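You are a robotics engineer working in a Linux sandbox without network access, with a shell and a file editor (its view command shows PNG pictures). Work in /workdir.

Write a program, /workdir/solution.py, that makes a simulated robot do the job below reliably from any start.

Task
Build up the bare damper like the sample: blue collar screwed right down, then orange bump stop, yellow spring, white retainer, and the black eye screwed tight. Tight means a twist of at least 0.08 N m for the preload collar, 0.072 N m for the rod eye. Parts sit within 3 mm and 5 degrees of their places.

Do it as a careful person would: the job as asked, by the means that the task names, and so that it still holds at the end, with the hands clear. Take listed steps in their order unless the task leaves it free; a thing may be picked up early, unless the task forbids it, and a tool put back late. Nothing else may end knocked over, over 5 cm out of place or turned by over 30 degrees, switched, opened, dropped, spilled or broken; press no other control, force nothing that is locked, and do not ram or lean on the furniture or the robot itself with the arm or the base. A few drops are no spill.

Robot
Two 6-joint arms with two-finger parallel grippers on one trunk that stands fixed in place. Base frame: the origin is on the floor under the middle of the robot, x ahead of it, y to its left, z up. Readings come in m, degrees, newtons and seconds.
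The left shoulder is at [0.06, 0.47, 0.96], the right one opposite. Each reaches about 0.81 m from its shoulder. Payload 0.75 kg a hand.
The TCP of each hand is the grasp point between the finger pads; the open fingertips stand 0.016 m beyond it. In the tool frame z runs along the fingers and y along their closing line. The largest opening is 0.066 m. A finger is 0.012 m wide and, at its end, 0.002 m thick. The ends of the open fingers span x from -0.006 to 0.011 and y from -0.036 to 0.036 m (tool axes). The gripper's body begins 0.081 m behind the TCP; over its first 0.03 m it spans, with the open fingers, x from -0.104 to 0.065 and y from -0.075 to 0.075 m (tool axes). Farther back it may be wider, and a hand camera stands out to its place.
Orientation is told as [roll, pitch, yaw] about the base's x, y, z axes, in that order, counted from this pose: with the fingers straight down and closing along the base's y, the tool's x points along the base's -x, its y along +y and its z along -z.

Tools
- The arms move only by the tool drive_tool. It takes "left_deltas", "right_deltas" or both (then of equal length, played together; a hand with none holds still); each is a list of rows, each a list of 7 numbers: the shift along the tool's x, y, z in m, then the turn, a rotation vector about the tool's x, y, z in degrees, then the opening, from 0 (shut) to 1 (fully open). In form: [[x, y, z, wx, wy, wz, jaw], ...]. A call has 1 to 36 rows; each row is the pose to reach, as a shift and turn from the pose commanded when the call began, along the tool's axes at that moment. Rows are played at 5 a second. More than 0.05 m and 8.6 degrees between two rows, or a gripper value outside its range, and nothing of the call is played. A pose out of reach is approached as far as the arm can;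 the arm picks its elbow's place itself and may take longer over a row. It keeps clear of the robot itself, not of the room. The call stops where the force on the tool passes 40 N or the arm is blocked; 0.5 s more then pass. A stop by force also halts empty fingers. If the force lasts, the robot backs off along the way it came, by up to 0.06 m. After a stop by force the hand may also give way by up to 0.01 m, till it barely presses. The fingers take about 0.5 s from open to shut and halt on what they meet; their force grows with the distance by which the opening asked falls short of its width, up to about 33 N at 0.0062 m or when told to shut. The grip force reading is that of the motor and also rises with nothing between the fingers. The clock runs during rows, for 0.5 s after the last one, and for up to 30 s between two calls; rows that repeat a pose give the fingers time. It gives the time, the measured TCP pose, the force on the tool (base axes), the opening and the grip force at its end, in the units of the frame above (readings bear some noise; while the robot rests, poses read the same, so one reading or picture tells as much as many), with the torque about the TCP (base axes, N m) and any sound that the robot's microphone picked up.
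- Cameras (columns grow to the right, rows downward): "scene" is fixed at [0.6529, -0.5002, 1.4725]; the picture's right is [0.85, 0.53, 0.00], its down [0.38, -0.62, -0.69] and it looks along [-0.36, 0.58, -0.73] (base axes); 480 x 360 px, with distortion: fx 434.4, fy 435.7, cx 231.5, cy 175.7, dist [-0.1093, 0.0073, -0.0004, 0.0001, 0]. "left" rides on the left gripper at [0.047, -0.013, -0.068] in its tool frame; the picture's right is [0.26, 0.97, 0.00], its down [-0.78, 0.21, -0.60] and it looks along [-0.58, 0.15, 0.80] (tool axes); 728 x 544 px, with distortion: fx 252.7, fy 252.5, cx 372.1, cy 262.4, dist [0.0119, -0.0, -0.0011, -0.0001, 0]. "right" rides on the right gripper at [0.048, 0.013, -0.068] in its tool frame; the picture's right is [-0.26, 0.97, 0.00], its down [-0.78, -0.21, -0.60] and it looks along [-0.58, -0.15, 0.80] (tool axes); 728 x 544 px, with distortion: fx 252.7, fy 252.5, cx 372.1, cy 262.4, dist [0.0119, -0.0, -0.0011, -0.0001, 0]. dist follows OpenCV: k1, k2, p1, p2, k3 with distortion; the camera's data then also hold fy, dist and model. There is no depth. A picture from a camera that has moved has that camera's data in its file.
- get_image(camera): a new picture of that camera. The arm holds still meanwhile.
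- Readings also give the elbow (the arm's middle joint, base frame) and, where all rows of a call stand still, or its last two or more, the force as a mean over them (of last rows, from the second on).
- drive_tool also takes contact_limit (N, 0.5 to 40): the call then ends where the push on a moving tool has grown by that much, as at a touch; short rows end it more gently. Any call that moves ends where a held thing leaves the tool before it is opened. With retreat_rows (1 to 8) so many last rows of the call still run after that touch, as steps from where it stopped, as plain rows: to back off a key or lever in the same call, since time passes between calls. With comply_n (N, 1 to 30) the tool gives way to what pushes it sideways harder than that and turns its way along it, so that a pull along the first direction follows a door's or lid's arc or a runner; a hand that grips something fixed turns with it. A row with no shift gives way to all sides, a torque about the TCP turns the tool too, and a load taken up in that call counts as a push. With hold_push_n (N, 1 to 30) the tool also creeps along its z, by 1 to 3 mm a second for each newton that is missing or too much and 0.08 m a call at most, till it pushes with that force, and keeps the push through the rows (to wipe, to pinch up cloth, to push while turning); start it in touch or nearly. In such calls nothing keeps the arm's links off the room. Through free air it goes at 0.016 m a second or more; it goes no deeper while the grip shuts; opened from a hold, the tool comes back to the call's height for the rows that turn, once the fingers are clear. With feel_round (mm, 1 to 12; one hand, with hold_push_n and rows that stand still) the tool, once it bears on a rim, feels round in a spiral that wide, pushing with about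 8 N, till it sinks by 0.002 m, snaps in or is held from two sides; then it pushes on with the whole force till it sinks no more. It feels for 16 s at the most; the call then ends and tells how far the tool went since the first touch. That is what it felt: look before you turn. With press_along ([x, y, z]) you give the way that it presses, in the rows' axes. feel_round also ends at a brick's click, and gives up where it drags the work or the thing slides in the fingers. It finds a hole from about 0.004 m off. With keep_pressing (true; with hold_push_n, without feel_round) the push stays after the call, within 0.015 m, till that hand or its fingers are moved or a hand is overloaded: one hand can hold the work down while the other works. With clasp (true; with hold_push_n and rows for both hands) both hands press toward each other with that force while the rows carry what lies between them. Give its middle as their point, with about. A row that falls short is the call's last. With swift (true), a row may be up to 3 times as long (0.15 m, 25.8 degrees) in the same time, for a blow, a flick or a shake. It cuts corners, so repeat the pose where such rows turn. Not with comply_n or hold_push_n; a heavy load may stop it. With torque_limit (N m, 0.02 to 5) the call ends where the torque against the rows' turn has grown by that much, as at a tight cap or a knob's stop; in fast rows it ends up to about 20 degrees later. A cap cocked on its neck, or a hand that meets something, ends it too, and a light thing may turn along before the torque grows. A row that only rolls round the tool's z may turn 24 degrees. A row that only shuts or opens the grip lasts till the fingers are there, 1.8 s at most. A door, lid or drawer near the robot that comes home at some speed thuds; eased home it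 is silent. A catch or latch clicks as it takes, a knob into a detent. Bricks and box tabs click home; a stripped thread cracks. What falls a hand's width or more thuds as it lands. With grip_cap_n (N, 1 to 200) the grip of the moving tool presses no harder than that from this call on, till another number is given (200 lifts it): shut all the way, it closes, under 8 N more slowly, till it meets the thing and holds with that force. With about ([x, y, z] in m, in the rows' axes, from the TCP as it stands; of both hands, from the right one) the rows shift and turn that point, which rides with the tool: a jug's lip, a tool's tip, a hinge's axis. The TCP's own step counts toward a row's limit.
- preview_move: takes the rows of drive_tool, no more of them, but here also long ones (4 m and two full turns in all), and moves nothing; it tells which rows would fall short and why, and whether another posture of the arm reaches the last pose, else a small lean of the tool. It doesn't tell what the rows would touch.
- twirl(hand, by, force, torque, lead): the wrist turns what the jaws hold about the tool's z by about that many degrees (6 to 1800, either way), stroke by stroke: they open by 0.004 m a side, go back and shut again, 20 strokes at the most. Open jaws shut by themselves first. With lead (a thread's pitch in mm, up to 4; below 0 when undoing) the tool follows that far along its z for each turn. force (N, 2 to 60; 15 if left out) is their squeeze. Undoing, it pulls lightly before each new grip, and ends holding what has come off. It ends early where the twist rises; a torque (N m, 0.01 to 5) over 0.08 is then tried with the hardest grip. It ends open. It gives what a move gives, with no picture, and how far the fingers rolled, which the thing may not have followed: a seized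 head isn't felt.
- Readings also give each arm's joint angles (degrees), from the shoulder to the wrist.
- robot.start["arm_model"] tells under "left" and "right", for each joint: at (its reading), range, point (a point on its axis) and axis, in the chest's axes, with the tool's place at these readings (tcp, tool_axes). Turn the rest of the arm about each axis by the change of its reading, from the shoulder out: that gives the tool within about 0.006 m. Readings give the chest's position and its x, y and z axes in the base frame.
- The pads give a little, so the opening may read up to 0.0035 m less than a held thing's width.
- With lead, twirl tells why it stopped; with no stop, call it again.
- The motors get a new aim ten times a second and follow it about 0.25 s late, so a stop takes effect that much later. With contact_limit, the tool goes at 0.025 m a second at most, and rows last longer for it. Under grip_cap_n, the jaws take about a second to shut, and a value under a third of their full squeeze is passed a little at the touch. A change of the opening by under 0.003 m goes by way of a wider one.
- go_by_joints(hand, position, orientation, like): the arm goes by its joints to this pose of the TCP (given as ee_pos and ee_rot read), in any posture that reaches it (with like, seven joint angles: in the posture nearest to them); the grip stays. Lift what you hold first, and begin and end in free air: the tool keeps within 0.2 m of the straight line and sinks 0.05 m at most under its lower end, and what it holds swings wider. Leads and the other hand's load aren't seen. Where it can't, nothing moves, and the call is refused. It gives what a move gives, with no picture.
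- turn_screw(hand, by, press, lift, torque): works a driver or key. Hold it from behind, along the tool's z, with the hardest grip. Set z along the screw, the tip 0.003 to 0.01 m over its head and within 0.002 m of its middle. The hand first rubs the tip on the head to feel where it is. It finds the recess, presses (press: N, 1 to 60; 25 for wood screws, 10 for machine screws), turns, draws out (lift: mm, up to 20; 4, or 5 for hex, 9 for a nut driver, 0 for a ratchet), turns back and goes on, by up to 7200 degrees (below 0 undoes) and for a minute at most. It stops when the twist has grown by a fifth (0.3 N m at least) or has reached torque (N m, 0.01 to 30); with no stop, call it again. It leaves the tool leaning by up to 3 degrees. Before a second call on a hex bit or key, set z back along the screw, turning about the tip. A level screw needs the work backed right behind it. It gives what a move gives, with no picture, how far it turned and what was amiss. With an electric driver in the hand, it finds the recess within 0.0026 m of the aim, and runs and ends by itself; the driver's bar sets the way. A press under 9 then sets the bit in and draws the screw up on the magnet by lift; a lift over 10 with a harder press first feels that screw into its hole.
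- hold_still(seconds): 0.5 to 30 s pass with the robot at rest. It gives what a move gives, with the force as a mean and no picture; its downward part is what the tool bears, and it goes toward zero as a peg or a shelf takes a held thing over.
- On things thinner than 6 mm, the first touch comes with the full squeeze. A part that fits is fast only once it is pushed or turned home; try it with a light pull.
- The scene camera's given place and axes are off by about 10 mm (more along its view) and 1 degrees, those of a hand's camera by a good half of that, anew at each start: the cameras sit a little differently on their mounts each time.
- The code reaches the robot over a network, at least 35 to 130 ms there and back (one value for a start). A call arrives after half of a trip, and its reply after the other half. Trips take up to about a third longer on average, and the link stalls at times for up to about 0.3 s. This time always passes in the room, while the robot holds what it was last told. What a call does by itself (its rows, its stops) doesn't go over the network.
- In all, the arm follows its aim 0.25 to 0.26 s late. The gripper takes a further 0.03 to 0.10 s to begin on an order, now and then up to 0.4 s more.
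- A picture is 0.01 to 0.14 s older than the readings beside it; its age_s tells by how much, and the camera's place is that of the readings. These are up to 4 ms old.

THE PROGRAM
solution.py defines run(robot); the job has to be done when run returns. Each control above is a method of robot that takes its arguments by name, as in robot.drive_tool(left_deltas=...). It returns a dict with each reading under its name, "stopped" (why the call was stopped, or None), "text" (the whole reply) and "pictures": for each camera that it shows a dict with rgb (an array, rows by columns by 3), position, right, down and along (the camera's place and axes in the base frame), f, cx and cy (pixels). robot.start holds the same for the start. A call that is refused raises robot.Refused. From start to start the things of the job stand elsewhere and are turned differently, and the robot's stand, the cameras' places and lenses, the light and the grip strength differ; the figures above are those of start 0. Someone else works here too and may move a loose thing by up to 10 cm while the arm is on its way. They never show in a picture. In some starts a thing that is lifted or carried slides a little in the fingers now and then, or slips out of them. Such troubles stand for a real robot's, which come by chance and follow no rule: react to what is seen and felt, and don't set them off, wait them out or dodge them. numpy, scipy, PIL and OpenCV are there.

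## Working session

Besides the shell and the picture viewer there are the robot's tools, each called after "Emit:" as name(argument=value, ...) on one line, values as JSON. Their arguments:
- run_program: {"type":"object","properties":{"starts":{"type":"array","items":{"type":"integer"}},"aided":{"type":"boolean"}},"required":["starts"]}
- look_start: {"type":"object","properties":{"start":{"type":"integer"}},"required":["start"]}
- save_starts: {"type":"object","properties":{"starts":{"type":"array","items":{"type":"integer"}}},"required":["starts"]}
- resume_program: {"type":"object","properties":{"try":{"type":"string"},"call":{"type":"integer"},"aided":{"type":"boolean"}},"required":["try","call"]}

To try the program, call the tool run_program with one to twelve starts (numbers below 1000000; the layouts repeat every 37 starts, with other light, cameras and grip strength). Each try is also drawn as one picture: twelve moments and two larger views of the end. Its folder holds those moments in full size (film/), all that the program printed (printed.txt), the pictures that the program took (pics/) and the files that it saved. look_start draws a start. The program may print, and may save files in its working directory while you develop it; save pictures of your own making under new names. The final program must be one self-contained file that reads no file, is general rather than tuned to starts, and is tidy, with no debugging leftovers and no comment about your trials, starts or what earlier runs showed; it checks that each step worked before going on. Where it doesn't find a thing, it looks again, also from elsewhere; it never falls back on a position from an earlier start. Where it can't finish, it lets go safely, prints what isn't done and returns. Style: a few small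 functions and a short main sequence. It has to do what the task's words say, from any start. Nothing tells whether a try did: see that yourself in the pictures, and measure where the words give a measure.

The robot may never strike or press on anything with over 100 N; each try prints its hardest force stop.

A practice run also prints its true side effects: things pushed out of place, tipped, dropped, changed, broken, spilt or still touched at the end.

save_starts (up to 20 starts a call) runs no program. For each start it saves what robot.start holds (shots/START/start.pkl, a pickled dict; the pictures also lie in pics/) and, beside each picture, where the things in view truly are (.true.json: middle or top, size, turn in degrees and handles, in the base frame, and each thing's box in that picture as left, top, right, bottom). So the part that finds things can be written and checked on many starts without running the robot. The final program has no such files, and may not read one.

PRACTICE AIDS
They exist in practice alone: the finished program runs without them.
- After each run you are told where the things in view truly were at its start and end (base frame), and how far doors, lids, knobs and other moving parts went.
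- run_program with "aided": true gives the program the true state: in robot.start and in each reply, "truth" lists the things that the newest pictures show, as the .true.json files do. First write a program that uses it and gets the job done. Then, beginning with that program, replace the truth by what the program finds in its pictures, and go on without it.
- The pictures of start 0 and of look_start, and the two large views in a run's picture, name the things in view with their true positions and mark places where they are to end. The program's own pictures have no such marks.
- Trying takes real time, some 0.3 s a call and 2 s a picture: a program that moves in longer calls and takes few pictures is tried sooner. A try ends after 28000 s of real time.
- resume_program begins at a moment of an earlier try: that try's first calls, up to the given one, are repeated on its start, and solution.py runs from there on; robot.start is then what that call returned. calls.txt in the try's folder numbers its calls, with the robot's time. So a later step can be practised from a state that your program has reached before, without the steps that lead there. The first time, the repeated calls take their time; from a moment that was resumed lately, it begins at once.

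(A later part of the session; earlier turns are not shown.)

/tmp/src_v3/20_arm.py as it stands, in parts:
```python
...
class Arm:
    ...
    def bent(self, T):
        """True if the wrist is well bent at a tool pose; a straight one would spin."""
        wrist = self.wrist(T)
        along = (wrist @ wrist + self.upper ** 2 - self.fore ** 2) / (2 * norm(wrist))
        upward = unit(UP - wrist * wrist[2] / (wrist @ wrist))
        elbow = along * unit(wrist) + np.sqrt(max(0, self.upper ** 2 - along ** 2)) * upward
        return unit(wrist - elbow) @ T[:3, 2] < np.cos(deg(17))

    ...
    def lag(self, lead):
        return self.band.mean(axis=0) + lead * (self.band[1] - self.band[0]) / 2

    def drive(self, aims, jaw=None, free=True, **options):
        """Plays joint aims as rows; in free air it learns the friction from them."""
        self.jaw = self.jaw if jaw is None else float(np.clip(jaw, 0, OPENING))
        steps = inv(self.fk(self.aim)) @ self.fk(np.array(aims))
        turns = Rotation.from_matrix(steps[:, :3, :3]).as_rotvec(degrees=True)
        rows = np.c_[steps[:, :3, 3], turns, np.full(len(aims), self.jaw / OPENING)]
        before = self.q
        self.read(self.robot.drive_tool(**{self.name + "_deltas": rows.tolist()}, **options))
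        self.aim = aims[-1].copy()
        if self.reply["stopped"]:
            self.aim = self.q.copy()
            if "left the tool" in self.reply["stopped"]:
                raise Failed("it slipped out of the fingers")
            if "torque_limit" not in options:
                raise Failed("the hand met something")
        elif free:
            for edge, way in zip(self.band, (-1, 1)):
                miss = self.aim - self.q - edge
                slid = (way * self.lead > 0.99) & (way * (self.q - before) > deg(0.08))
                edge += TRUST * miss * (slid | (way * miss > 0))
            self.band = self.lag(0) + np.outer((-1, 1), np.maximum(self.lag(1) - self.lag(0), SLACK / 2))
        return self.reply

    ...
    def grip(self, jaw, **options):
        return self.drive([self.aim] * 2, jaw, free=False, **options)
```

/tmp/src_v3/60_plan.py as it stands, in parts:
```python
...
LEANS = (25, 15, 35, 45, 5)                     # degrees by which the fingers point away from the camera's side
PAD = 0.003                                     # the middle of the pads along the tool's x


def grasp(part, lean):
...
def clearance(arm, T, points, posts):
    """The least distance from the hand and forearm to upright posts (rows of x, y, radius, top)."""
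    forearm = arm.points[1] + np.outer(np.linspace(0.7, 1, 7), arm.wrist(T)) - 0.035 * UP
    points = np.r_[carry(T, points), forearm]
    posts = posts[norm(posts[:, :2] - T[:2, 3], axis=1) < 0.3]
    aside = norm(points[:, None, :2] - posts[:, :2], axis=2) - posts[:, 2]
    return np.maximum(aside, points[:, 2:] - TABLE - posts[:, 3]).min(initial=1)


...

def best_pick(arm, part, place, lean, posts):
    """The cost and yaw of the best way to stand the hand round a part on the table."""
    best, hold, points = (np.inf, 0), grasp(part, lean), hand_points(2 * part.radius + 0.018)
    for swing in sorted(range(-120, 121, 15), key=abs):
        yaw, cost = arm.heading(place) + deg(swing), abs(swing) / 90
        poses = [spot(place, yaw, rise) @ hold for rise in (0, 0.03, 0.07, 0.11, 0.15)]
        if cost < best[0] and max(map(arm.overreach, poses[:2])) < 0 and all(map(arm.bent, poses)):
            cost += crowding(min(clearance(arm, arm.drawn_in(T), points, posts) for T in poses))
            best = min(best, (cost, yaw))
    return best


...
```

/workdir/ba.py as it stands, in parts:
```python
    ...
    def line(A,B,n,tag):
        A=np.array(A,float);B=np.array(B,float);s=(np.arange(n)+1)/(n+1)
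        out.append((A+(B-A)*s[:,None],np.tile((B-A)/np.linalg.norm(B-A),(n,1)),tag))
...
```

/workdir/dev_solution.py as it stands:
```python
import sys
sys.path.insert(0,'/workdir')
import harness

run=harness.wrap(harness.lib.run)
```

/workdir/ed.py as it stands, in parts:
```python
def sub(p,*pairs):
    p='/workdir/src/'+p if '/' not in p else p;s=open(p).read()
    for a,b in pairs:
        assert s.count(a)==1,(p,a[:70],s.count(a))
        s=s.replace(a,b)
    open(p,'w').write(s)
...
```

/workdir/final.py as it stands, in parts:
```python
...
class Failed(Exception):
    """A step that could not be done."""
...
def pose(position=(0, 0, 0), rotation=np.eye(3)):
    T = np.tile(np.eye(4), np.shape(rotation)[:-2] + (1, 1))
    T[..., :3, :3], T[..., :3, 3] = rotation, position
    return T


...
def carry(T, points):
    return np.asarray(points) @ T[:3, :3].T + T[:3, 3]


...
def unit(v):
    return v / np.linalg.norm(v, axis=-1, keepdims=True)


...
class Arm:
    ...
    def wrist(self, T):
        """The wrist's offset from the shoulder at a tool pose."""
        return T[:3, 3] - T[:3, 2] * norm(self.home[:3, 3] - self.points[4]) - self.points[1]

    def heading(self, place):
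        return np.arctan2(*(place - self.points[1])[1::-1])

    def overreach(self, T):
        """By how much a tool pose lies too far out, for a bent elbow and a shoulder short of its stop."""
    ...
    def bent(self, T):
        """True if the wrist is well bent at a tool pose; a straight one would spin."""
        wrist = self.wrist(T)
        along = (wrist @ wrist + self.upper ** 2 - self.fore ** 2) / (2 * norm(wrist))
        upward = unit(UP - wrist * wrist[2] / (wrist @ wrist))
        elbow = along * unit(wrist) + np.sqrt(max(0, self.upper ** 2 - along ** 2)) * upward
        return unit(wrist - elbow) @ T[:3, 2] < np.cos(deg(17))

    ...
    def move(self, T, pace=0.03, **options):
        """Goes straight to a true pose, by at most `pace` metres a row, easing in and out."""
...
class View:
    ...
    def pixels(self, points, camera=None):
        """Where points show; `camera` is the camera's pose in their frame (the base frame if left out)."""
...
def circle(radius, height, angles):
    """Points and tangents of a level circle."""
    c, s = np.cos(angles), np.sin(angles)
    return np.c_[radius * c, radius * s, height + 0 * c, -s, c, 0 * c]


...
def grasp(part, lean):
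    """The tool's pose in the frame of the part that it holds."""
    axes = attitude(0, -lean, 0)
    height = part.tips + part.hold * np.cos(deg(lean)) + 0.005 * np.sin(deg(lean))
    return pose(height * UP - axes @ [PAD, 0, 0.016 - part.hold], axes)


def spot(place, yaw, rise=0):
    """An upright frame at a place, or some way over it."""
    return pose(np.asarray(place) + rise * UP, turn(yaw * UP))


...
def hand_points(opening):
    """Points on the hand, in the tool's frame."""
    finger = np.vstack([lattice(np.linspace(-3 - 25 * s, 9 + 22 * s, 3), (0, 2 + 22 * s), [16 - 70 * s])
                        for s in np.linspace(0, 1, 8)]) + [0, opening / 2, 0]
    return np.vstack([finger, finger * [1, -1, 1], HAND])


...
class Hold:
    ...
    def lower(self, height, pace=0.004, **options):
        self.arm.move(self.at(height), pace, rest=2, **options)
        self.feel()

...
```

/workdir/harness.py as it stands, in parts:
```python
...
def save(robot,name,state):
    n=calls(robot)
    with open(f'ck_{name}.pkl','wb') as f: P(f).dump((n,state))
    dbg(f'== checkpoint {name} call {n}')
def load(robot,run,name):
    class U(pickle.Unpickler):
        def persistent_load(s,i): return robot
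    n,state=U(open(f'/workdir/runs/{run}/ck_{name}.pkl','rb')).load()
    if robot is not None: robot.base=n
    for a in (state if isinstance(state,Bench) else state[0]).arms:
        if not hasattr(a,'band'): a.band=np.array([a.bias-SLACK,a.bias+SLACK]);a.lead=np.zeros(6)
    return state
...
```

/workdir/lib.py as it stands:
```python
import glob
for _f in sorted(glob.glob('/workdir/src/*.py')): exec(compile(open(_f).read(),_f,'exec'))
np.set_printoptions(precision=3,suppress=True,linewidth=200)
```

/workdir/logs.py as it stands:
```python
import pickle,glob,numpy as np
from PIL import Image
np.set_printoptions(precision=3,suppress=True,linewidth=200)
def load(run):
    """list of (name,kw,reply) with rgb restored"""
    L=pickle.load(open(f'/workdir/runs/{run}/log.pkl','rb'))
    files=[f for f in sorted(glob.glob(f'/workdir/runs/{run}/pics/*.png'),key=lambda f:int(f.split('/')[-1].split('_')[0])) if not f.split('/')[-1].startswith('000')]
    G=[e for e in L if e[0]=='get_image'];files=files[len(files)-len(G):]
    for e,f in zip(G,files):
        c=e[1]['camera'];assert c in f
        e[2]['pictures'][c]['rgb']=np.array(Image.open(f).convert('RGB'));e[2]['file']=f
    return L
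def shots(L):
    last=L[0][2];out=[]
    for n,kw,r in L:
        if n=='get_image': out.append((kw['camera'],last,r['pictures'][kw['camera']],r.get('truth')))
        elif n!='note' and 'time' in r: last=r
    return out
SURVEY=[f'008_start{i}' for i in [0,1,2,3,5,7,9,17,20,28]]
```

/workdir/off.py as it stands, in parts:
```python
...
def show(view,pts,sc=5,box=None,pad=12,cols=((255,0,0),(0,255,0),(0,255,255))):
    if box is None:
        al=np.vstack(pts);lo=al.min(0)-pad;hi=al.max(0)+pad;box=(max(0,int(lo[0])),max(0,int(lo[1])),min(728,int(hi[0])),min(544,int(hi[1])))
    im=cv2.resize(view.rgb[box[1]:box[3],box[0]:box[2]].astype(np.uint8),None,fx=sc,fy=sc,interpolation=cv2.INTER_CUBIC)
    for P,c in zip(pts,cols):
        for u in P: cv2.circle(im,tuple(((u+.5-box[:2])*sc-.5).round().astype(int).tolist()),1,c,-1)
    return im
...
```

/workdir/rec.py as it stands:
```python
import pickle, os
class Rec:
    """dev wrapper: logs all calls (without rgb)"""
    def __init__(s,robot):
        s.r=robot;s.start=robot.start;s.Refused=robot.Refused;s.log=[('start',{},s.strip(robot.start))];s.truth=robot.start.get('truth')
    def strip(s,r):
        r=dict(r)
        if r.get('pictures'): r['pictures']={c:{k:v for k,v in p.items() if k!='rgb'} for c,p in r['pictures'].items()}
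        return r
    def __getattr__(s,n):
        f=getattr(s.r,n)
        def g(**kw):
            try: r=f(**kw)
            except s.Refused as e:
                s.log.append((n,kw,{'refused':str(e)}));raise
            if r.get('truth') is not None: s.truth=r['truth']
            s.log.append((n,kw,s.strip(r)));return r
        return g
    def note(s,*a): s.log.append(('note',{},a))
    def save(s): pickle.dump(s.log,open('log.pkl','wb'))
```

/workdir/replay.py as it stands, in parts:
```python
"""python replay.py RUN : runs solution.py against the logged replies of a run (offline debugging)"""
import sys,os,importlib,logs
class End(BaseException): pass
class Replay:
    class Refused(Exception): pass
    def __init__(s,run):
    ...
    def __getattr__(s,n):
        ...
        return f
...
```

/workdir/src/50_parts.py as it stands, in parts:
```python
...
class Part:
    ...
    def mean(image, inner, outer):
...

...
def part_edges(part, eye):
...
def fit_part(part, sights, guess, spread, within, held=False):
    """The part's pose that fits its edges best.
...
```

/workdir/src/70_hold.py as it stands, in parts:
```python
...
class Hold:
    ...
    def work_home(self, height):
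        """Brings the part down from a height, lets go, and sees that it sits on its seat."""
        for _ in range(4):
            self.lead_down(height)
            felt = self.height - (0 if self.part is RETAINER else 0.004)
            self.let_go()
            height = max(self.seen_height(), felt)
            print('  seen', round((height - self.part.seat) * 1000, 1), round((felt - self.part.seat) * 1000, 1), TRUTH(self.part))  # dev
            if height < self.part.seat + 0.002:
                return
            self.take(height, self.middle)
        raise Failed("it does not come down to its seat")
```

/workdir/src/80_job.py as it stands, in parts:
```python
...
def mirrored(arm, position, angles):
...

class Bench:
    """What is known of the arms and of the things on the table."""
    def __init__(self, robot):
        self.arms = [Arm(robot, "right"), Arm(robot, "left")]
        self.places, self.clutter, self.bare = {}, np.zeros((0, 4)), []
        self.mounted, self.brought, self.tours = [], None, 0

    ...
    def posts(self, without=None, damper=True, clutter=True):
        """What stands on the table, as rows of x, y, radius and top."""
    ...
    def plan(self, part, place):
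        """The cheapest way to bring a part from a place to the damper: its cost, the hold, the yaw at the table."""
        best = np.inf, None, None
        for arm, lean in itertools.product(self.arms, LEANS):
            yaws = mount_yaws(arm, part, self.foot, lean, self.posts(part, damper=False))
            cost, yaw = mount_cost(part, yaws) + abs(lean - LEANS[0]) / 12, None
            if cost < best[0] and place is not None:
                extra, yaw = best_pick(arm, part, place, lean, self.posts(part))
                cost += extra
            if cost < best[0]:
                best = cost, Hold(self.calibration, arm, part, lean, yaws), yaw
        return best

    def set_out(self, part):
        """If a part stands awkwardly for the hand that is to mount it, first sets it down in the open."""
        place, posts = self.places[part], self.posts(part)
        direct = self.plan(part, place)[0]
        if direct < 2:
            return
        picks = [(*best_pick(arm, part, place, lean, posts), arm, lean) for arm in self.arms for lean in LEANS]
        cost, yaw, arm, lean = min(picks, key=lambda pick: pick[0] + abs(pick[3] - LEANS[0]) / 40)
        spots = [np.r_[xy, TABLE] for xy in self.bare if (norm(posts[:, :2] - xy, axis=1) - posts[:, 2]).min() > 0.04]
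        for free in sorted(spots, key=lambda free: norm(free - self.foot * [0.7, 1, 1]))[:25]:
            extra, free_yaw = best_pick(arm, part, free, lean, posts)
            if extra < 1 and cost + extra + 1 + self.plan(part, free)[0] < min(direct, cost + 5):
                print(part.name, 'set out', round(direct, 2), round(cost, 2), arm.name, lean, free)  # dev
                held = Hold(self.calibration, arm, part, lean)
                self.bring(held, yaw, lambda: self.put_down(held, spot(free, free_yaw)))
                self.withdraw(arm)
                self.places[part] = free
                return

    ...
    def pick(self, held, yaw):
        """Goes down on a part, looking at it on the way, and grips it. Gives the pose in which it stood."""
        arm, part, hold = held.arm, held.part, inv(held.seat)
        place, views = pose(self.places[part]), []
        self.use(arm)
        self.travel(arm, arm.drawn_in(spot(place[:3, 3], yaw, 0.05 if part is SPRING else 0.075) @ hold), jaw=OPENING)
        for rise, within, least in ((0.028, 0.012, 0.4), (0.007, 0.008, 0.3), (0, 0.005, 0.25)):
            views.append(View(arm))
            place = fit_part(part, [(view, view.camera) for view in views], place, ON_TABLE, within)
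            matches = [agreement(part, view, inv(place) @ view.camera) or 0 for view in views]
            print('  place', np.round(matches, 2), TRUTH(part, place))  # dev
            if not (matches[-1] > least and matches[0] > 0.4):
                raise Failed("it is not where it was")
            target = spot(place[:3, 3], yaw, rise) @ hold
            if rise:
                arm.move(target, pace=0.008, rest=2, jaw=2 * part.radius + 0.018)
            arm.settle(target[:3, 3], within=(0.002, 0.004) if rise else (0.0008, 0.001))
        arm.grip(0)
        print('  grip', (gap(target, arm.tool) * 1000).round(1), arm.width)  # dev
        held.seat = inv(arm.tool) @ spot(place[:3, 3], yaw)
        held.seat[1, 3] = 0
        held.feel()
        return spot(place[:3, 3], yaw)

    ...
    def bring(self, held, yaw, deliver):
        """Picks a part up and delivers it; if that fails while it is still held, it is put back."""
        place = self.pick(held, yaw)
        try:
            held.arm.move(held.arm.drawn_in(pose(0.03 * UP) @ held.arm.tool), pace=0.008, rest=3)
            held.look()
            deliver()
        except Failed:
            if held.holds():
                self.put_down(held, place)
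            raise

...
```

```bash
cd /workdir; python - <<'E'
from off import *
import harness
from PIL import Image
G=pickle.load(open('/tmp/picks_stop.pkl','rb'))
ims=[]
for g in G:
    if g[0].run!='027_start2' or g[0].n!=219: continue
    print([v.n for v in g],[v.true for v in g])
    t=g[0].true;P=pose((*(t[:2]+[.002,-.005]),TABLE))
    for i,within in zip(range(len(g)),(0.012,0.008,0.005)):
        P=fit_part(STOP,[(v,v.camera) for v in g[:i+1]],P,ON_TABLE,within);print((P[:3,3]-t)*1000)
    for v in g:
        pts=[v.pixels(part_edges(STOP,(inv(P)@v.camera)[:3,3])[:,:3],inv(P)@v.camera)]
        c=pts[0].mean(0).astype(int)
        ims.append(show(v,pts,sc=2,box=(c[0]-100,c[1]-100,c[0]+100,c[1]+100)))
Image.fromarray(np.hstack(ims)).save('/tmp/v.png')
E
```

```text
[219, 221, 223] [array([0.457, 0.112, 0.787]), array([0.451, 0.143, 0.756]), array([0.451, 0.143, 0.756])]
[  4.225  -0.272 -37.079]
[  2.171  10.998 -38.153]
[  0.262  15.818 -37.294]
```

View /tmp/v.png

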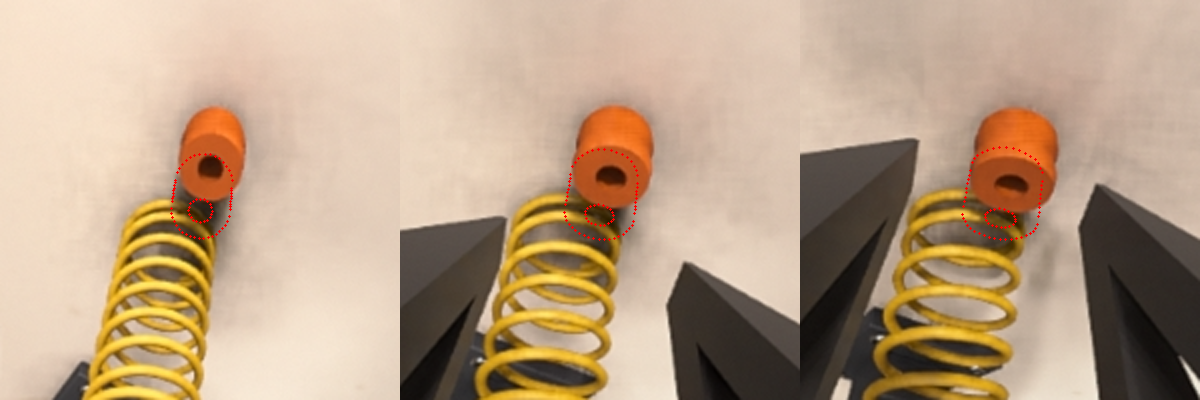

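```bash
cd /workdir; cat > solution.py <<'E'
import sys
sys.path.insert(0,'/workdir')
from lib import *
import pickle,time
def run(robot):
    b=Bench(robot);arm=b.arms[0];b.use(arm)
    arm.move(mirrored(arm,(0.36,0.2,0.95),(0,-20,0)),rest=3)
    out=[];rng=np.random.default_rng(0)
    for k in range(700):
        place=np.array([rng.uniform(.18,.42),rng.uniform(-.42,.3),TABLE]);lean=rng.choice(LEANS);swing=rng.uniform(-120,120);rise=rng.choice([0,0,0.04,0.1,0.17])
        T=spot(place,arm.heading(place)+deg(swing),rise)@grasp(RETAINER,lean)
        if arm.overreach(T)>0 or not arm.bent(T): continue
        s=inv(arm.fk(arm.aim))@T
        row=np.r_[s[:3,3],Rotation.from_matrix(s[:3,:3]).as_rotvec(degrees=True),1]
        try: r=robot.preview_move(right_deltas=[row.tolist()])
        except robot.Refused as e: r={'text':'REF '+str(e)}
        if len(out)<3: print({k:v for k,v in r.items()})
        out.append((place,lean,swing,rise,T,arm.wrist(T)+arm.points[1],r['text']))
    pickle.dump(out,open('prev.pkl','wb'))
E
```

```text
(no output)
```

Emit:
run_program(starts=[23], aided=true)

```text
start 23: the program ran to its end; ended at 56 s after 473 calls; force stops 0; side effects: none; picture: runs/028_start23/film.png
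truly, at the start (base frame, m): bump stop middle [0.279, -0.078, 0.756], turned -144.0 degrees; coil spring middle [0.414, -0.019, 0.787], turned -20.0 degrees; spring retainer middle [0.416, -0.278, 0.754], turned 140.0 degrees; preload collar middle [0.465, -0.156, 0.754], turned -109.0 degrees; rod eye middle [0.31, -0.113, 0.765], turned -83.0 degrees; wide model wheel middle [0.53, -0.39, 0.776], turned -90.0 degrees; narrow model wheel middle [0.525, -0.285, 0.771], turned -40.0 degrees; wheel nut middle [0.515, 0.035, 0.78], turned -70.0 degrees; wheel nut middle [0.515, -0.01, 0.78], turned -120.0 degrees; hub carrier middle [0.518, 0.036, 0.766], turned -70.0 degrees; hub carrier middle [0.517, -0.011, 0.766], turned -120.0 degrees; model shock absorber middle [0.517, -0.065, 0.757], turned -90.0 degrees; wide model wheel middle [0.635, -0.39, 0.776], turned -65.0 degrees; model shock absorber middle [0.517, -0.1, 0.757], turned -90.0 degrees; narrow model wheel middle [0.63, -0.285, 0.771], turned -15.0 degrees; shock absorber rod middle [0.542, -0.065, 0.757], slid to -0.0 (shut 0.0, open 0.011)
truly, at the end (base frame, m): bump stop middle [0.279, -0.078, 0.756], turned -144.0 degrees; coil spring middle [0.414, -0.019, 0.787], turned -20.0 degrees; spring retainer middle [0.416, -0.278, 0.754], turned 140.0 degrees; preload collar middle [0.465, -0.156, 0.754], turned -109.0 degrees; rod eye middle [0.31, -0.113, 0.765], turned -83.0 degrees; narrow model wheel middle [0.525, -0.285, 0.771], turned -40.0 degrees; model shock absorber middle [0.517, -0.1, 0.757], turned -90.0 degrees; model shock absorber middle [0.517, -0.065, 0.757], turned -90.0 degrees; shock absorber rod middle [0.542, -0.1, 0.757], slid to -0.0 (shut 0.0, open 0.011); wheel nut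 middle [0.515, -0.01, 0.78], turned -120.0 degrees; shock absorber rod middle [0.542, -0.065, 0.757], slid to -0.0 (shut 0.0, open 0.011); hub carrier middle [0.517, -0.011, 0.766], turned -120.0 degrees; wide model wheel middle [0.53, -0.39, 0.776], turned -90.0 degrees; wheel nut middle [0.515, 0.035, 0.78], turned -70.0 degrees; tester switch middle [0.59, -0.04, 0.78], slid to 0.0 (shut 0.0, open 0.01); narrow model wheel middle [0.63, -0.285, 0.771], turned -15.0 degrees
truly, parts that move: shock absorber rod slides from 0 (shut) to 11 (open) mm: -0 at the start, -0 to -0 on the way, -0 at the end; servo arm turns from -70 (shut) to 70 (open) degrees: 20 at the start, 20 to 20 on the way, 20 at the end; tester switch slides from 0 (shut) to 10 (open) mm: 0 at the start, 0 to 0 on the way, 0 at the end
ery row is in reach': '', 'truth': [{'name': 'bump stop', 'centre': [0.279, -0.078, 0.756], 'size': [0.016, 0.016, 0.012], 'yaw': -144.0, 'tilt': 0, 'foot_top_z': [0.75, 0.762]}, {'name': 'coil spring', 'centre': [0.414, -0.019, 0.787], 'size': [0.029, 0.029, 0.074], 'yaw': -20.0, 'tilt': 0, 'foot_top_z': [0.75, 0.824]}, {'name': 'spring retainer', 'centre': [0.416, -0.278, 0.754], 'size': [0.031, 0.031, 0.009], 'yaw': 140.0, 'tilt': 0, 'foot_top_z': [0.75, 0.759]}, {'name': 'preload collar', 'centre': [0.465, -0.156, 0.754], 'size': [0.033, 0.033, 0.009], 'yaw': -109.0, 'tilt': 0, 'foot_top_z': [0.75, 0.759]}, {'name': 'rod eye', 'centre': [0.31, -0.113, 0.765], 'size': [0.014, 0.014, 0.03], 'yaw': -83.0, 'tilt': 0, 'foot_top_z': [0.75, 0.78]}, {'name': 'narrow model wheel', 'centre': [0.525, -0.285, 0.771], 'size': [0.092, 0.092, 0.042], 'yaw': -40.0, 'tilt': 0, 'foot_top_z': [0.75, 0.792]}, {'name': 'model shock absorber', 'centre': [0.517, -0.1, 0.757], 'size':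 [0.014, 0.035, 0.014], 'yaw': -90.0, 'tilt': 0, 'foot_top_z': [0.75, 0.764]}, {'name': 'shock absorber rod', 'centre': [0.542, -0.1, 0.757], 'handles': [[0.558, -0.1, 0.757]], 'moves': 'slides', 'axis': [-1.0, 0.0, 0.0], 'now': -0.0, 'shut_open': [0.0, 0.011]}, {'name': 'model shock absorber', 'centre': [0.517, -0.065, 0.757], 'size': [0.014, 0.035, 0.014], 'yaw': -90.0, 'tilt': 0, 'foot_top_z': [0.75, 0.764]}, {'name': 'wheel nut', 'centre': [0.515, -0.01, 0.78], 'size': [0.008, 0.009, 0.005], 'yaw': -120.0, 'tilt': 0, 'foot_top_z': [0.777, 0.782]}, {'name': 'shock absorber rod', 'centre': [0.542, -0.065, 0.757], 'handles': [[0.558, -0.065, 0.757]], 'moves': 'slides', 'axis': [-1.0, 0.0, 0.0], 'now': -0.0, 'shut_open': [0.0, 0.011]}, {'name': 'hub carrier', 'centre': [0.517, -0.011, 0.766], 'size': [0.02, 0.046, 0.033], 'yaw': -120.0, 'tilt': 0, 'foot_top_z': [0.75, 0.783]}, {'name': 'wide model wheel', 'centre': [0.53, -0.39, 0.776], 'size': [0.092, 0.092, 0.052], 'yaw': -90.0, 'tilt': 0, 'foot_top_z': [0.75, 0.802]}, {'name': 'wheel nut', 'centre': [0.515, 0.035, 0.78], 'size': [0.008, 0.009, 0.005], 'yaw': -70.0, 'tilt': 0, 'foot_top_z': [0.777, 0.782]}, {'name': 'tester switch', 'centre': [0.59, -0.04, 0.78], 'handles': [[0.59, -0.04, 0.782]], 'moves': 'slides', 'axis': [0.0, -1.0, 0.0], 'now': 0.0, 'shut_open': [0.0, 0.01]}, {'name': 'narrow model wheel', 'centre': [0.63, -0.285, 0.771], 'size': [0.092, 0.092, 0.042], 'yaw': -15.0, 'tilt': 0, 'foot_top_z': [0.75, 0.792]}], 'pictures': {}}
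```

```bash
cd /workdir; cp dev_solution.py solution.py; python - <<'E'
import pickle,numpy as np,collections,re
np.set_printoptions(precision=3,suppress=True,linewidth=200)
O=pickle.load(open('runs/028_start23/prev.pkl','rb'))
print(len(O),collections.Counter(re.sub(r'[\d.]+','#',o[-1])[:130] for o in O))
bad=np.array(['body' in o[-1] for o in O]);W=np.array([o[5] for o in O]);P=np.array([o[4][:3,3] for o in O])
import cv2
im=np.full((700,1000,3),255,np.uint8)
for w,b,o in zip(W,bad,O):
    c=(0,0,255) if b else (0,160,0) if 'every row is in reach' in o[-1].lower() else (255,0,0)
    cv2.circle(im,(int(500-w[1]*1000),int(600-w[0]*1000)),3 if w[2]<0.97 else 6,c,-1 if w[2]<0.97 else 1)
for x in (0,.1,.2,.3,.4): cv2.line(im,(0,int(600-x*1000)),(1000,int(600-x*1000)),(200,200,200))
for y in np.arange(-.4,.5,.1): cv2.line(im,(int(500-y*1000),0),(int(500-y*1000),700),(200,200,200))
cv2.imwrite('/tmp/v.png',im)
E
```

```text
471 Counter({'every row is in reach': 385, "right hand would fall short: row # (row #: the arm would meet the robot's body; short by # m and # degrees; no clear posture reach": 70, "right hand would fall short: row # (row #: the arm can't take that pose from this posture; short by # m and # degrees; another pos": 7, 'right hand would fall short: row # (row #: joint # at its end (# is at the shoulder); short by # m and # degrees; another posture ': 4, 'right hand would fall short: row # (row #: joint # at its end (# is at the shoulder); short by # m and # degrees; no clear posture': 2, "right hand would fall short: row # (row #: the arm can't take that pose from this posture; short by # m and # degrees; no clear po": 2, 'right hand would fall short: row # (row #: joint #, # at its end (# is at the shoulder); short by # m and # degrees; another postu': 1})
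```

View /tmp/v.png

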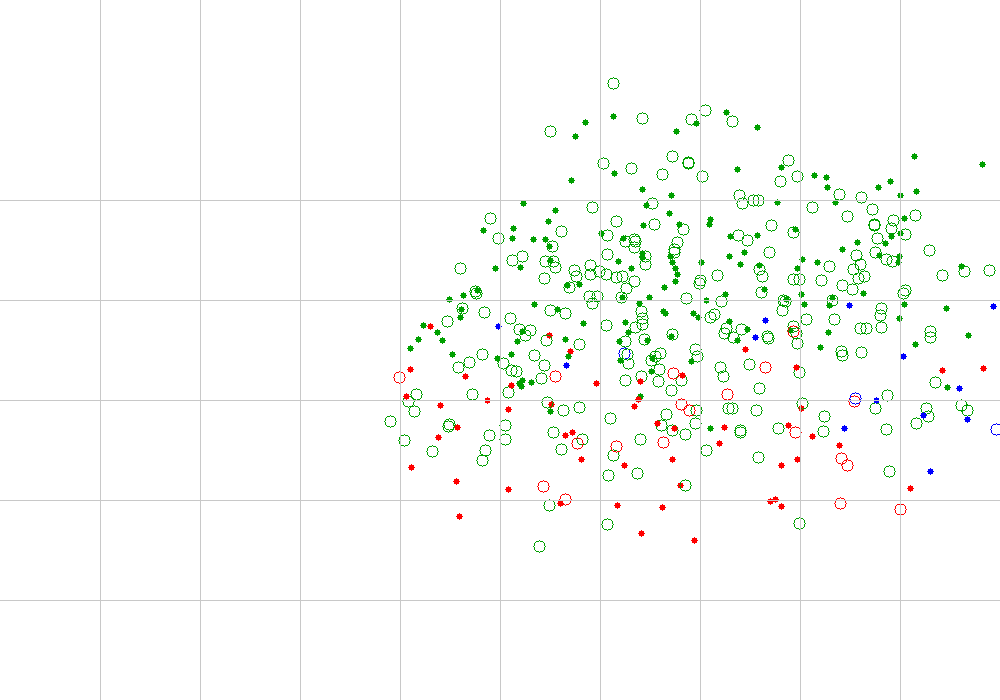

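```bash
cd /workdir; python - <<'E'
from lib import *
import pickle
O=pickle.load(open('runs/028_start23/prev.pkl','rb'))
bad=np.array(['body' in o[-1] for o in O]);ok=np.array(['every row' in o[-1] for o in O])
im=np.full((700,1400,3),255,np.uint8)
for o,b,k in zip(O,bad,ok):
    P=carry(o[4],HAND);p=P[P[:,0].argmin()]
    c=(0,0,255) if b else (0,160,0) if k else (255,0,0)
    cv2.circle(im,(int(50+p[0]*1500),int(650-(p[2]-.75)*1500)),3,c,-1)
    cv2.circle(im,(int(1000-p[1]*800),int(650-p[0]*1500)),3 if p[2]<0.95 else 6,c,-1 if p[2]<.95 else 1)
for x in (0,.1,.2,.3,.4): cv2.line(im,(int(50+x*1500),0),(int(50+x*1500),700),(200,200,200));cv2.line(im,(0,int(650-x*1500)),(1400,int(650-x*1500)),(200,200,200))
cv2.imwrite('/tmp/v.png',im)
for o,b,k in zip(O,bad,ok):
    P=carry(o[4],HAND);p=P[P[:,0].argmin()]
    if (b and p[0]>0.15) or not(b or k): print(o[0][:2],o[1],round(o[2]),o[3],'wrist',o[5],'hand',p,o[-1][42:120])
E
```

```text
[0.199 0.05 ] 35 49 0.0 wrist [ 0.265 -0.049  0.933] hand [ 0.155 -0.019  0.845]  the arm would meet the robot's body; short by 0.05 m and 19.0 degrees; no cle
[ 0.294 -0.111] 45 21 0.04 wrist [ 0.262 -0.256  0.95 ] hand [ 0.199 -0.195  0.854]  the arm can't take that pose from this posture; short by 0.06 m and 28.0 degr
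[ 0.327 -0.367] 45 18 0.0 wrist [ 0.212 -0.46   0.91 ] hand [ 0.145 -0.462  0.913]  the arm can't take that pose from this posture; short by 0.109 m and 20.0 deg
[ 0.395 -0.385] 45 33 0.0 wrist [ 0.294 -0.493  0.91 ] hand [ 0.228 -0.505  0.913]  the arm can't take that pose from this posture; short by 0.12 m and 25.0 degr
[ 0.183 -0.072] 15 113 0.0 wrist [ 0.235 -0.067  0.962] hand [ 0.107 -0.058  0.893]  joint 6 at its end (1 is at the shoulder); short by 0.103 m and 64.0 degrees;
[ 0.231 -0.125] 5 119 0.04 wrist [ 0.246 -0.125  1.007] hand [ 0.133 -0.108  0.917]  joint 6 at its end (1 is at the shoulder); short by 0.076 m and 66.0 degrees;
[ 0.234 -0.397] 25 66 0.0 wrist [ 0.232 -0.483  0.95 ] hand [ 0.157 -0.471  0.845]  the arm would meet the robot's body; short by 0.024 m and 7.0 degrees; no cle
[ 0.262 -0.42 ] 35 26 0.04 wrist [ 0.17  -0.496  0.973] hand [ 0.105 -0.499  0.986]  the arm can't take that pose from this posture; short by 0.076 m and 12.0 deg
[ 0.385 -0.163] 45 1 0.04 wrist [ 0.279 -0.266  0.95 ] hand [ 0.213 -0.274  0.953]  joint 4, 6 at its end (1 is at the shoulder); short by 0.008 m and 3.0 degree
[0.209 0.169] 35 46 0.0 wrist [0.273 0.069 0.933] hand [0.163 0.101 0.845]  the arm would meet the robot's body; short by 0.042 m and 12.0 degrees; no cl
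[0.259 0.   ] 5 119 0.0 wrist [0.274 0.002 0.967] hand [0.16  0.012 0.877]  joint 6 at its end (1 is at the shoulder); short by 0.105 m and 64.0 degrees;
[ 0.236 -0.295] 45 42 0.0 wrist [ 0.229 -0.442  0.91 ] hand [ 0.157 -0.393  0.814]  the arm would meet the robot's body; short by 0.029 m and 11.0 degrees; no cl
[ 0.318 -0.325] 45 -22 0.0 wrist [ 0.172 -0.344  0.91 ] hand [ 0.114 -0.312  0.913]  joint 6 at its end (1 is at the shoulder); short by 0.012 m and 1.0 degrees; 
[ 0.266 -0.222] 45 14 0.1 wrist [ 0.202 -0.355  1.01 ] hand [ 0.143 -0.386  1.013]  the arm can't take that pose from this posture; short by 0.033 m and 18.0 deg
[ 0.297 -0.298] 35 27 0.0 wrist [ 0.244 -0.404  0.933] hand [ 0.185 -0.432  0.946]  the arm can't take that pose from this posture; short by 0.076 m and 23.0 deg
[ 0.367 -0.256] 35 17 0.0 wrist [ 0.294 -0.349  0.933] hand [ 0.231 -0.365  0.946]  the arm can't take that pose from this posture; short by 0.057 m and 16.0 deg
[ 0.28  -0.358] 45 21 0.0 wrist [ 0.181 -0.468  0.91 ] hand [ 0.115 -0.48   0.913]  the arm can't take that pose from this posture; short by 0.116 m and 25.0 deg
[ 0.27  -0.392] 45 -5 0.0 wrist [ 0.128 -0.43   0.91 ] hand [ 0.066 -0.406  0.913]  joint 6 at its end (1 is at the shoulder); short by 0.048 m and 5.0 degrees; 
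[ 0.331 -0.409] 45 -7 0.04 wrist [ 0.185 -0.423  0.95 ] hand [ 0.128 -0.388  0.953]  joint 6 at its end (1 is at the shoulder); short by 0.005 m and 1.0 degrees; 
[ 0.275 -0.25 ] 45 14 0.0 wrist [ 0.199 -0.376  0.91 ] hand [ 0.138 -0.402  0.913]  the arm can't take that pose from this posture; short by 0.09 m and 28.0 degr
```

View /tmp/v.png

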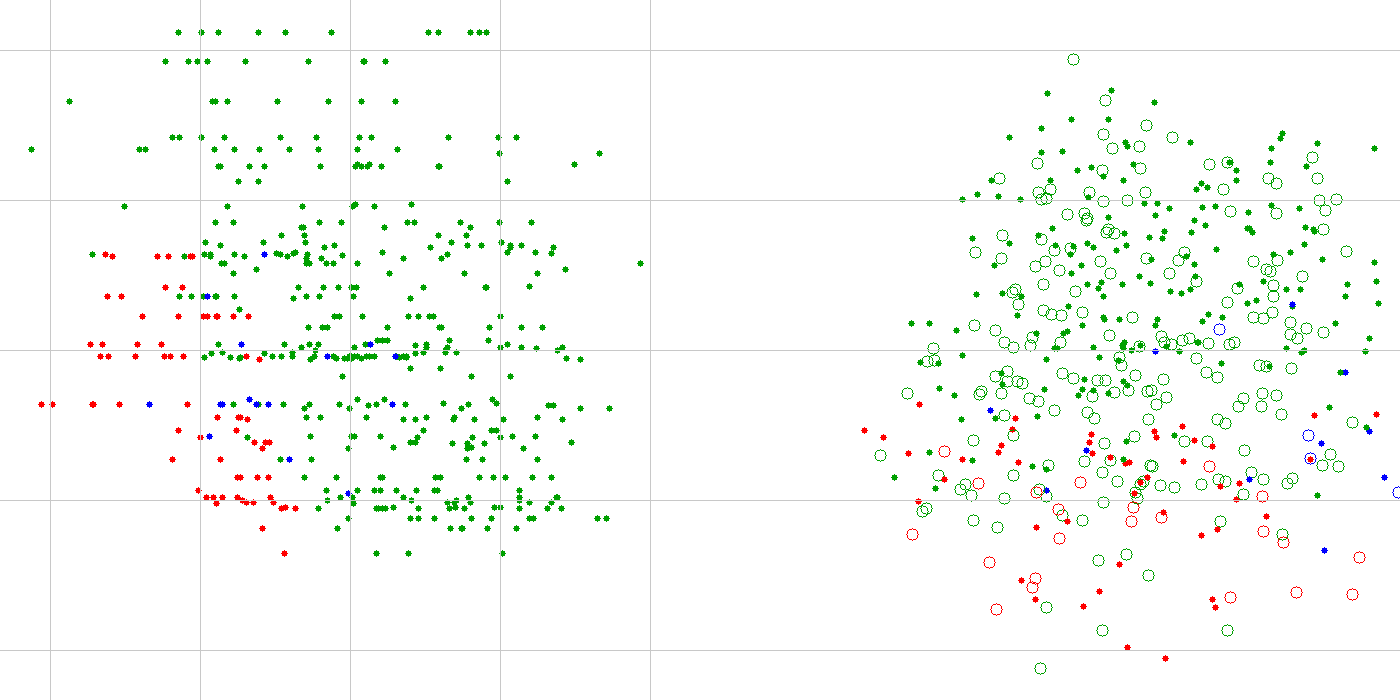

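```bash
cd /workdir; python - <<'E'
from lib import *
import pickle,glob,json
O=pickle.load(open('runs/028_start23/prev.pkl','rb'))
bad=np.array(['body' in o[-1] for o in O]);ok=np.array(['every row' in o[-1] for o in O])
P=np.array([carry(o[4],hand_points(0.066)) for o in O])
res=[]
for x0 in np.arange(0,.17,.01):
  for z0 in np.arange(.75,1.0,.01):
    d=np.hypot(np.maximum(P[...,0]-x0,0),np.maximum(P[...,2]-z0,0)).min(1)
    r=d[bad].max();res.append(((d[ok]<=r).sum(),round(x0,2),round(z0,2),round(r,3)))
print(sorted(res)[:8])
xs=[]
for f in glob.glob('shots/*/pics/*scene.true.json'):
    T=json.load(open(f));T=T if isinstance(T,list) else T.get('things') or T
    xs+=[t['centre'][:2] for t in T if t['name'] in('bump stop','coil spring','spring retainer','preload collar','rod eye')]
xs=np.array(xs);print(len(xs),np.percentile(xs[:,0],[0,2,10,50,90,100]),np.percentile(xs[:,1],[0,2,10,50,90,100]))
E
grep -h "!!" runs/02[5-7]_*/dbg.txt | grep "not where"
```

```text
[(np.int64(12), np.float64(0.14), np.float64(0.84), np.float64(0.027)), (np.int64(13), np.float64(0.03), np.float64(0.78), np.float64(0.147)), (np.int64(13), np.float64(0.04), np.float64(0.79), np.float64(0.133)), (np.int64(13), np.float64(0.05), np.float64(0.75), np.float64(0.143)), (np.int64(13), np.float64(0.05), np.float64(0.79), np.float64(0.125)), (np.int64(13), np.float64(0.05), np.float64(0.8), np.float64(0.12)), (np.int64(13), np.float64(0.06), np.float64(0.8), np.float64(0.111)), (np.int64(13), np.float64(0.07), np.float64(0.8), np.float64(0.103))]
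185 [0.236 0.288 0.318 0.393 0.492 0.562] [-0.324 -0.287 -0.203 -0.007  0.144  0.296]
!! call 289 white retainer: it is not where it was hand z0.798 T[ 414 -112  754] y57 t0
!! call 42 blue collar: it is not where it was hand z0.791 T[ 571 -102  754] y-165 t0
!! call 334 white retainer: it is not where it was hand z0.7991 T[ 308 -288  754] y-152 t0
!! call 244 black rod eye: it is not where it was hand z0.7943 T[ 286 -112  765] y158 t0
!! call 41 blue collar: it is not where it was hand z0.7999 T[481  42 754] y118 t0
!! call 41 blue collar: it is not where it was hand z0.7955 T[374 134 754] y174 t0
!! call 314 black rod eye: it is not where it was hand z0.8031 T[ 324 -121  765] y113 t0
!! call 358 black rod eye: it is not where it was hand z0.782 T[ 324 -121  765] y113 t0
!! call 401 black rod eye: it is not where it was hand z0.8028 T[ 324 -121  765] y113 t0
!! call 40 blue collar: it is not where it was hand z0.7994 T[378 107 754] y-22 t0
!! call 343 black rod eye: it is not where it was hand z0.8037 T[386 -22 765] y23 t0
!! call 385 black rod eye: it is not where it was hand z0.8043 T[386 -22 765] y23 t0
!! call 427 black rod eye: it is not where it was hand z0.802 T[386 -22 765] y23 t0
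!! call 471 black rod eye: it is not where it was hand z0.7851 T[386 -22 765] y23 t0
!! call 513 black rod eye: it is not where it was hand z0.804 T[386 -22 765] y23 t0
!! call 556 black rod eye: it is not where it was hand z0.7831 T[386 -22 765] y23 t0
!! call 143 orange bump stop: it is not where it was hand z0.795 T[346 138 756] y86 t0
!! call 181 orange bump stop: it is not where it was hand z0.8003 T[451 143 756] y-9 t0
!! call 250 white retainer: it is not where it was hand z0.7972 T[ 463 -236  754] y151 t0
```

```bash
cd /workdir; python - <<'E'
import pickle,numpy as np,glob,collections,re
C=collections.Counter()
for f in sorted(glob.glob('runs/02[5-7]_*/log.pkl')):
    L=pickle.load(open(f,'rb'));n=0
    for name,kw,r in L[1:]:
        if name=='note': continue
        n+=1
        t=r.get('text','')
        if 'out of reach' in t and 'start23' not in f: print(f,n,[l for l in t.split('\n') if 'out of reach' in l])
        if 'start23' in f and n==316: print(list(r.keys()));print(t)
        for l in t.split('\n'):
            if not re.match(r'(left|right)_|time|chest|image|picture',l): C[re.sub(r'-?[\d.]+','#',l)[:150]]+=1
for k,v in C.most_common(30): print(v,k)
E
cat t_plan2.py | head -40
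```

```text
runs/025_start10/log.pkl 194 ["right hand out of reach, approached as far as the arm can: row 2 (row 2: the arm can't take that pose from this posture; short by 0.005 m and 1.0 degrees)"]
['stopped', 'text', 'time', 'left_ee_pos', 'left_ee_rot', 'left_ft_force', 'left_moment', 'left_grip_width', 'left_gripper_force', 'left_joint angles', 'left_elbow', 'right_ee_pos', 'right_ee_rot', 'right_ft_force', 'right_moment', 'right_grip_width', 'right_gripper_force', 'right_joint angles', 'right_elbow', 'right hand out of reach, approached as far as the arm can', "right joints allow a turn about the tool's z of", 'chest position', 'chest axes', 'truth', 'pictures']
time: 624.4
left_ee_pos: [0.2598, 0.3806, 1.0512]
left_ee_rot: [0.7, -3.7, -2.5]
left_ft_force: [0.5, -0.8, -0.1]
left_moment: [0.0, -0.01, 0.0]
left_grip_width: 0.0659
left_gripper_force: 0.1
left_joint angles: [26.0, -28.8, 0.0, 119.0, -2.1, 86.7, 23.6]
left_elbow: [-0.0221, 0.5094, 1.251]
right_ee_pos: [0.2722, -0.19, 0.7926]
right_ee_rot: [-0.2, -26.3, 6.0]
right_ft_force: [-1.0, 1.4, 7.3]
right_moment: [-0.22, 0.39, -0.13]
right_grip_width: 0.0499
right_gripper_force: 0.0
right_joint angles: [65.4, 17.0, 0.0, 132.2, -54.9, 27.9, 108.1]
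right_elbow: [0.1227, -0.3387, 1.2302]
right hand out of reach, approached as far as the arm can: row 1 (row 1: the arm would meet the robot's body; short by 0.013 m and 2.0 degrees)
right joints allow a turn about the tool's z of: [50.0, -40.0]
chest position: [-0.0, 0.0001, 0.9601]
chest axes: [[1.0, 0.0, 0.0], [0.0, 1.0, 0.0], [0.0, 0.0, 1.0]]
6217 right joints allow a turn about the tool's z of: [#, #]
2308 left joints allow a turn about the tool's z of: [#, #]
1953 taken
683 stops so far: #, the hardest at # N
168 stopped in row # (right hand): the torque grew by the amount asked; the commanded pose is now the measured one
37 stopped in row # (left hand): the torque grew by the amount asked; the commanded pose is now the measured one
21 right hand out of reach, approached as far as the arm can: row # (row #: the arm would meet the robot's body; short by # m and # degrees)
4 
2 heard: thud
2 stopped in row # (right hand): the force on the tool passed its limit at # N (the readings are from after the stop); the commanded pose is now the mea
2 right hand out of reach, approached as far as the arm can: row # (row #: joint # at its end (# is at the shoulder); short by # m and # degrees)
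1 right hand out of reach, approached as far as the arm can: row # (row #: the arm can't take that pose from this posture; short by # m and # degrees)
1 stopped in row # (left hand): the force on the tool passed its limit at # N (the readings are from after the stop); the commanded pose is now the meas
1 stopped in row # (right hand): the held thing left the tool; the commanded pose is now the measured one
from t_plan import *
import lib
last=[0]
lib.print=lambda *a:last.__setitem__(0,a[2])
rng=np.random.default_rng(0);bad=0;N=0
for i in range(37):
    B=bench(i)
    if B is None: continue
    o=[]
    for p in PARTS:
        try: arm,lean,yaw,yaws=B.plan(p);s='%4.1f %s%2d'%(last[0],arm.name[0],lean)
        except Failed: s='  NONE  '
        keep=B.places[p];f=0
        for k in range(3):
            while True:
                a=rng.uniform(0,6.28);q=keep+rng.uniform(.04,.1)*np.array([np.cos(a),np.sin(a),0]);P=B.posts(p)
                if (norm(P[:,:2]-q[:2],axis=1)-P[:,2]-p.radius).min()>0.012 and q[0]>.22: break
            B.places[p]=q;N+=1
            try: B.plan(p)
            except Failed: f+=1;bad+=1
        o.append(s+' '+'x'*f+' '*(3-f))
        B.calibration.covers[0].append((p.radius,p.seat,p.seat+p.height));del B.places[p]
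    print(str(i).ljust(2),B.foot[:2].round(2),'|'.join(o),flush=True)
print(bad,N)
```

```bash
cd /workdir; cp -r src /tmp/src_v4; python - <<'E'
from ed import *
sub('20_arm.py',
('''        """True if the wrist is well bent at a tool pose; a straight one would spin."""''',
 '''        """True if the wrist is well bent, and not backward, at a tool pose; a straight one would spin."""'''),
('''        return unit(wrist - elbow) @ T[:3, 2] < np.cos(deg(17))''',
 '''        forearm = unit(wrist - elbow)
        return forearm @ T[:3, 2] < np.cos(deg(17)) and np.cross(np.cross(UP, wrist), forearm) @ T[:3, 2] > 0'''),
('''                raise Failed("the hand met something")
        elif free:''','''                raise Failed("the hand met something")
        elif "out of reach" in self.reply["text"]:
            self.aim = self.q + self.lag(self.lead)
        elif free:'''))
sub('60_plan.py',
('''PAD = 0.003                                     # the middle of the pads along the tool's x
''','''PAD = 0.003                                     # the middle of the pads along the tool's x
TRUNK = np.array([0.14, np.inf, 0.84])          # the robot's body lies behind and under this corner
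'''),
('''    """The least distance from the hand and forearm to upright posts (rows of x, y, radius, top)."""''',
 '''    """The least room between the hand and forearm and the robot or upright posts (rows of x, y, radius, top)."""'''),
('''    return np.maximum(aside, points[:, 2:] - TABLE - posts[:, 3]).min(initial=1)''',
 '''    from_trunk = norm(np.maximum(points - TRUNK, 0), axis=1).min() - 0.035
    return np.maximum(aside, points[:, 2:] - TABLE - posts[:, 3]).min(initial=from_trunk)'''),
('''def best_pick(arm, part, place, lean, posts):
    """The cost and yaw of the best way to stand the hand round a part on the table."""''',
'''def best_pick(arm, part, place, lean, posts, misses=()):
    """The cost and yaw of the best way to stand the hand round a part on the table, shunning ways that missed."""'''),
('''        poses = [spot(place, yaw, rise) @ hold for rise in (0, 0.03, 0.07, 0.11, 0.15)]
''','''        cost += sum(by is arm and norm(at - place) < 0.015 and abs(way - yaw) < deg(40) for by, at, way in misses)
        poses = [spot(place, yaw, rise) @ hold for rise in (0, 0.03, 0.07, 0.11, 0.15)]
'''))
sub('70_hold.py',
('''            felt = self.height - (0 if self.part is RETAINER else 0.004)
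''','''            felt = self.height if self.part is RETAINER else 0
'''))
sub('80_job.py',
('''        self.mounted, self.brought, self.tours = [], None, 0''','''        self.mounted, self.brought, self.misses, self.tours = [], None, [], 0'''),
('''extra, yaw = best_pick(arm, part, place, lean, self.posts(part))''','''extra, yaw = best_pick(arm, part, place, lean, self.posts(part), self.misses)'''),
('''        picks = [(*best_pick(arm, part, place, lean, posts), arm, lean) for arm in self.arms for lean in LEANS]''',
 '''        picks = [(*best_pick(arm, part, place, lean, posts, self.misses), arm, lean)
                 for arm in self.arms for lean in LEANS]'''),
('''        arm.grip(0)
        print('  grip',''','''        if norm(gap(target, arm.tool)[:3]) > 0.008:
            raise Failed("the hand does not get there")
        arm.grip(0)
        print('  grip','''),
('''        place = self.pick(held, yaw)
        try:''','''        self.misses.append((held.arm, self.places[held.part], yaw))
        place = self.pick(held, yaw)
        self.misses.clear()
        try:'''))
E
cat t_plan.py; grep -h "grip \[" runs/02[5-7]_*/dbg.txt | python -c "
import sys,re,numpy as np
a=np.array([[float(x) for x in re.findall(r'-?\d+\.\d*',l)[:3]] for l in sys.stdin]);n=np.linalg.norm(a,axis=1);print(np.sort(n)[-12:],np.median(n))"
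```

```text
from off import *
import dev
s=pickle.load(open('shots/0/start.pkl','rb'));R=Fake(s)
NAMES=dict(zip(PARTS,['preload collar','bump stop','coil spring','spring retainer','rod eye']))
def bench(i):
    T=dev.truth(i);B=Bench(R);C=Calibration.__new__(Calibration);B.calibration=C
    import json
    rotd=i in (0,13,22,29,17);a=np.pi/4*rotd;Rz=turn(a*UP)[:2,:2]
    for n,off in [('tester knob',(-.2355,-.145)),('tester switch',(-.205,-.15)),('servo tester',(-.2465,-.145))]:
        if n in T: d=np.array(T[n][0]['centre'][:2])+Rz@off;break
    else: return None
    C.stands=np.array([[*d,a],[*(d+Rz@(.025,-.175)),a]]);C.covers=[[],[BUILT]]
    if any(NAMES[p] not in T for p in PARTS): return None
    B.places={p:np.r_[T[NAMES[p]][0]['centre'][:2],TABLE] for p in PARTS}
    B.clutter=np.array([[*(d+Rz@o),r,.055] for o,r in [((.14,-.095),.05),((.145,-.2),.05),((.14,.09),.02),((.14,.125),.02),((.133,.178),.016),((.133,.226),.016)]])
    return B
if __name__=='__main__':
  for i in range(37):
    B=bench(i)
    if B is None: print(i,'?');continue
    o=[];t0=time.time()
    for p in PARTS:
        c,arm,lean,yaw,yaws=B.plan(p)
        o.append('%4.1f %s%2d %4d [%3d]'%(c,arm.name[0],lean,np.degrees(yaw-arm.heading(B.places[p])).round(),np.degrees(yaws[-1]-yaws[0]).round()))
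        B.calibration.covers[0].append((p.radius,p.seat,p.seat+p.height));del B.places[p]
    print(str(i).ljust(2),B.foot[:2].round(2),' | '.join(o),round(time.time()-t0,1))
[ 2.14009346  2.20454077  2.22261108  2.30867928  2.33452351  2.43721152
  2.80356915  2.90688837  3.26190129  4.38862165  6.10327781 21.02617416] 1.0816653826391969
```

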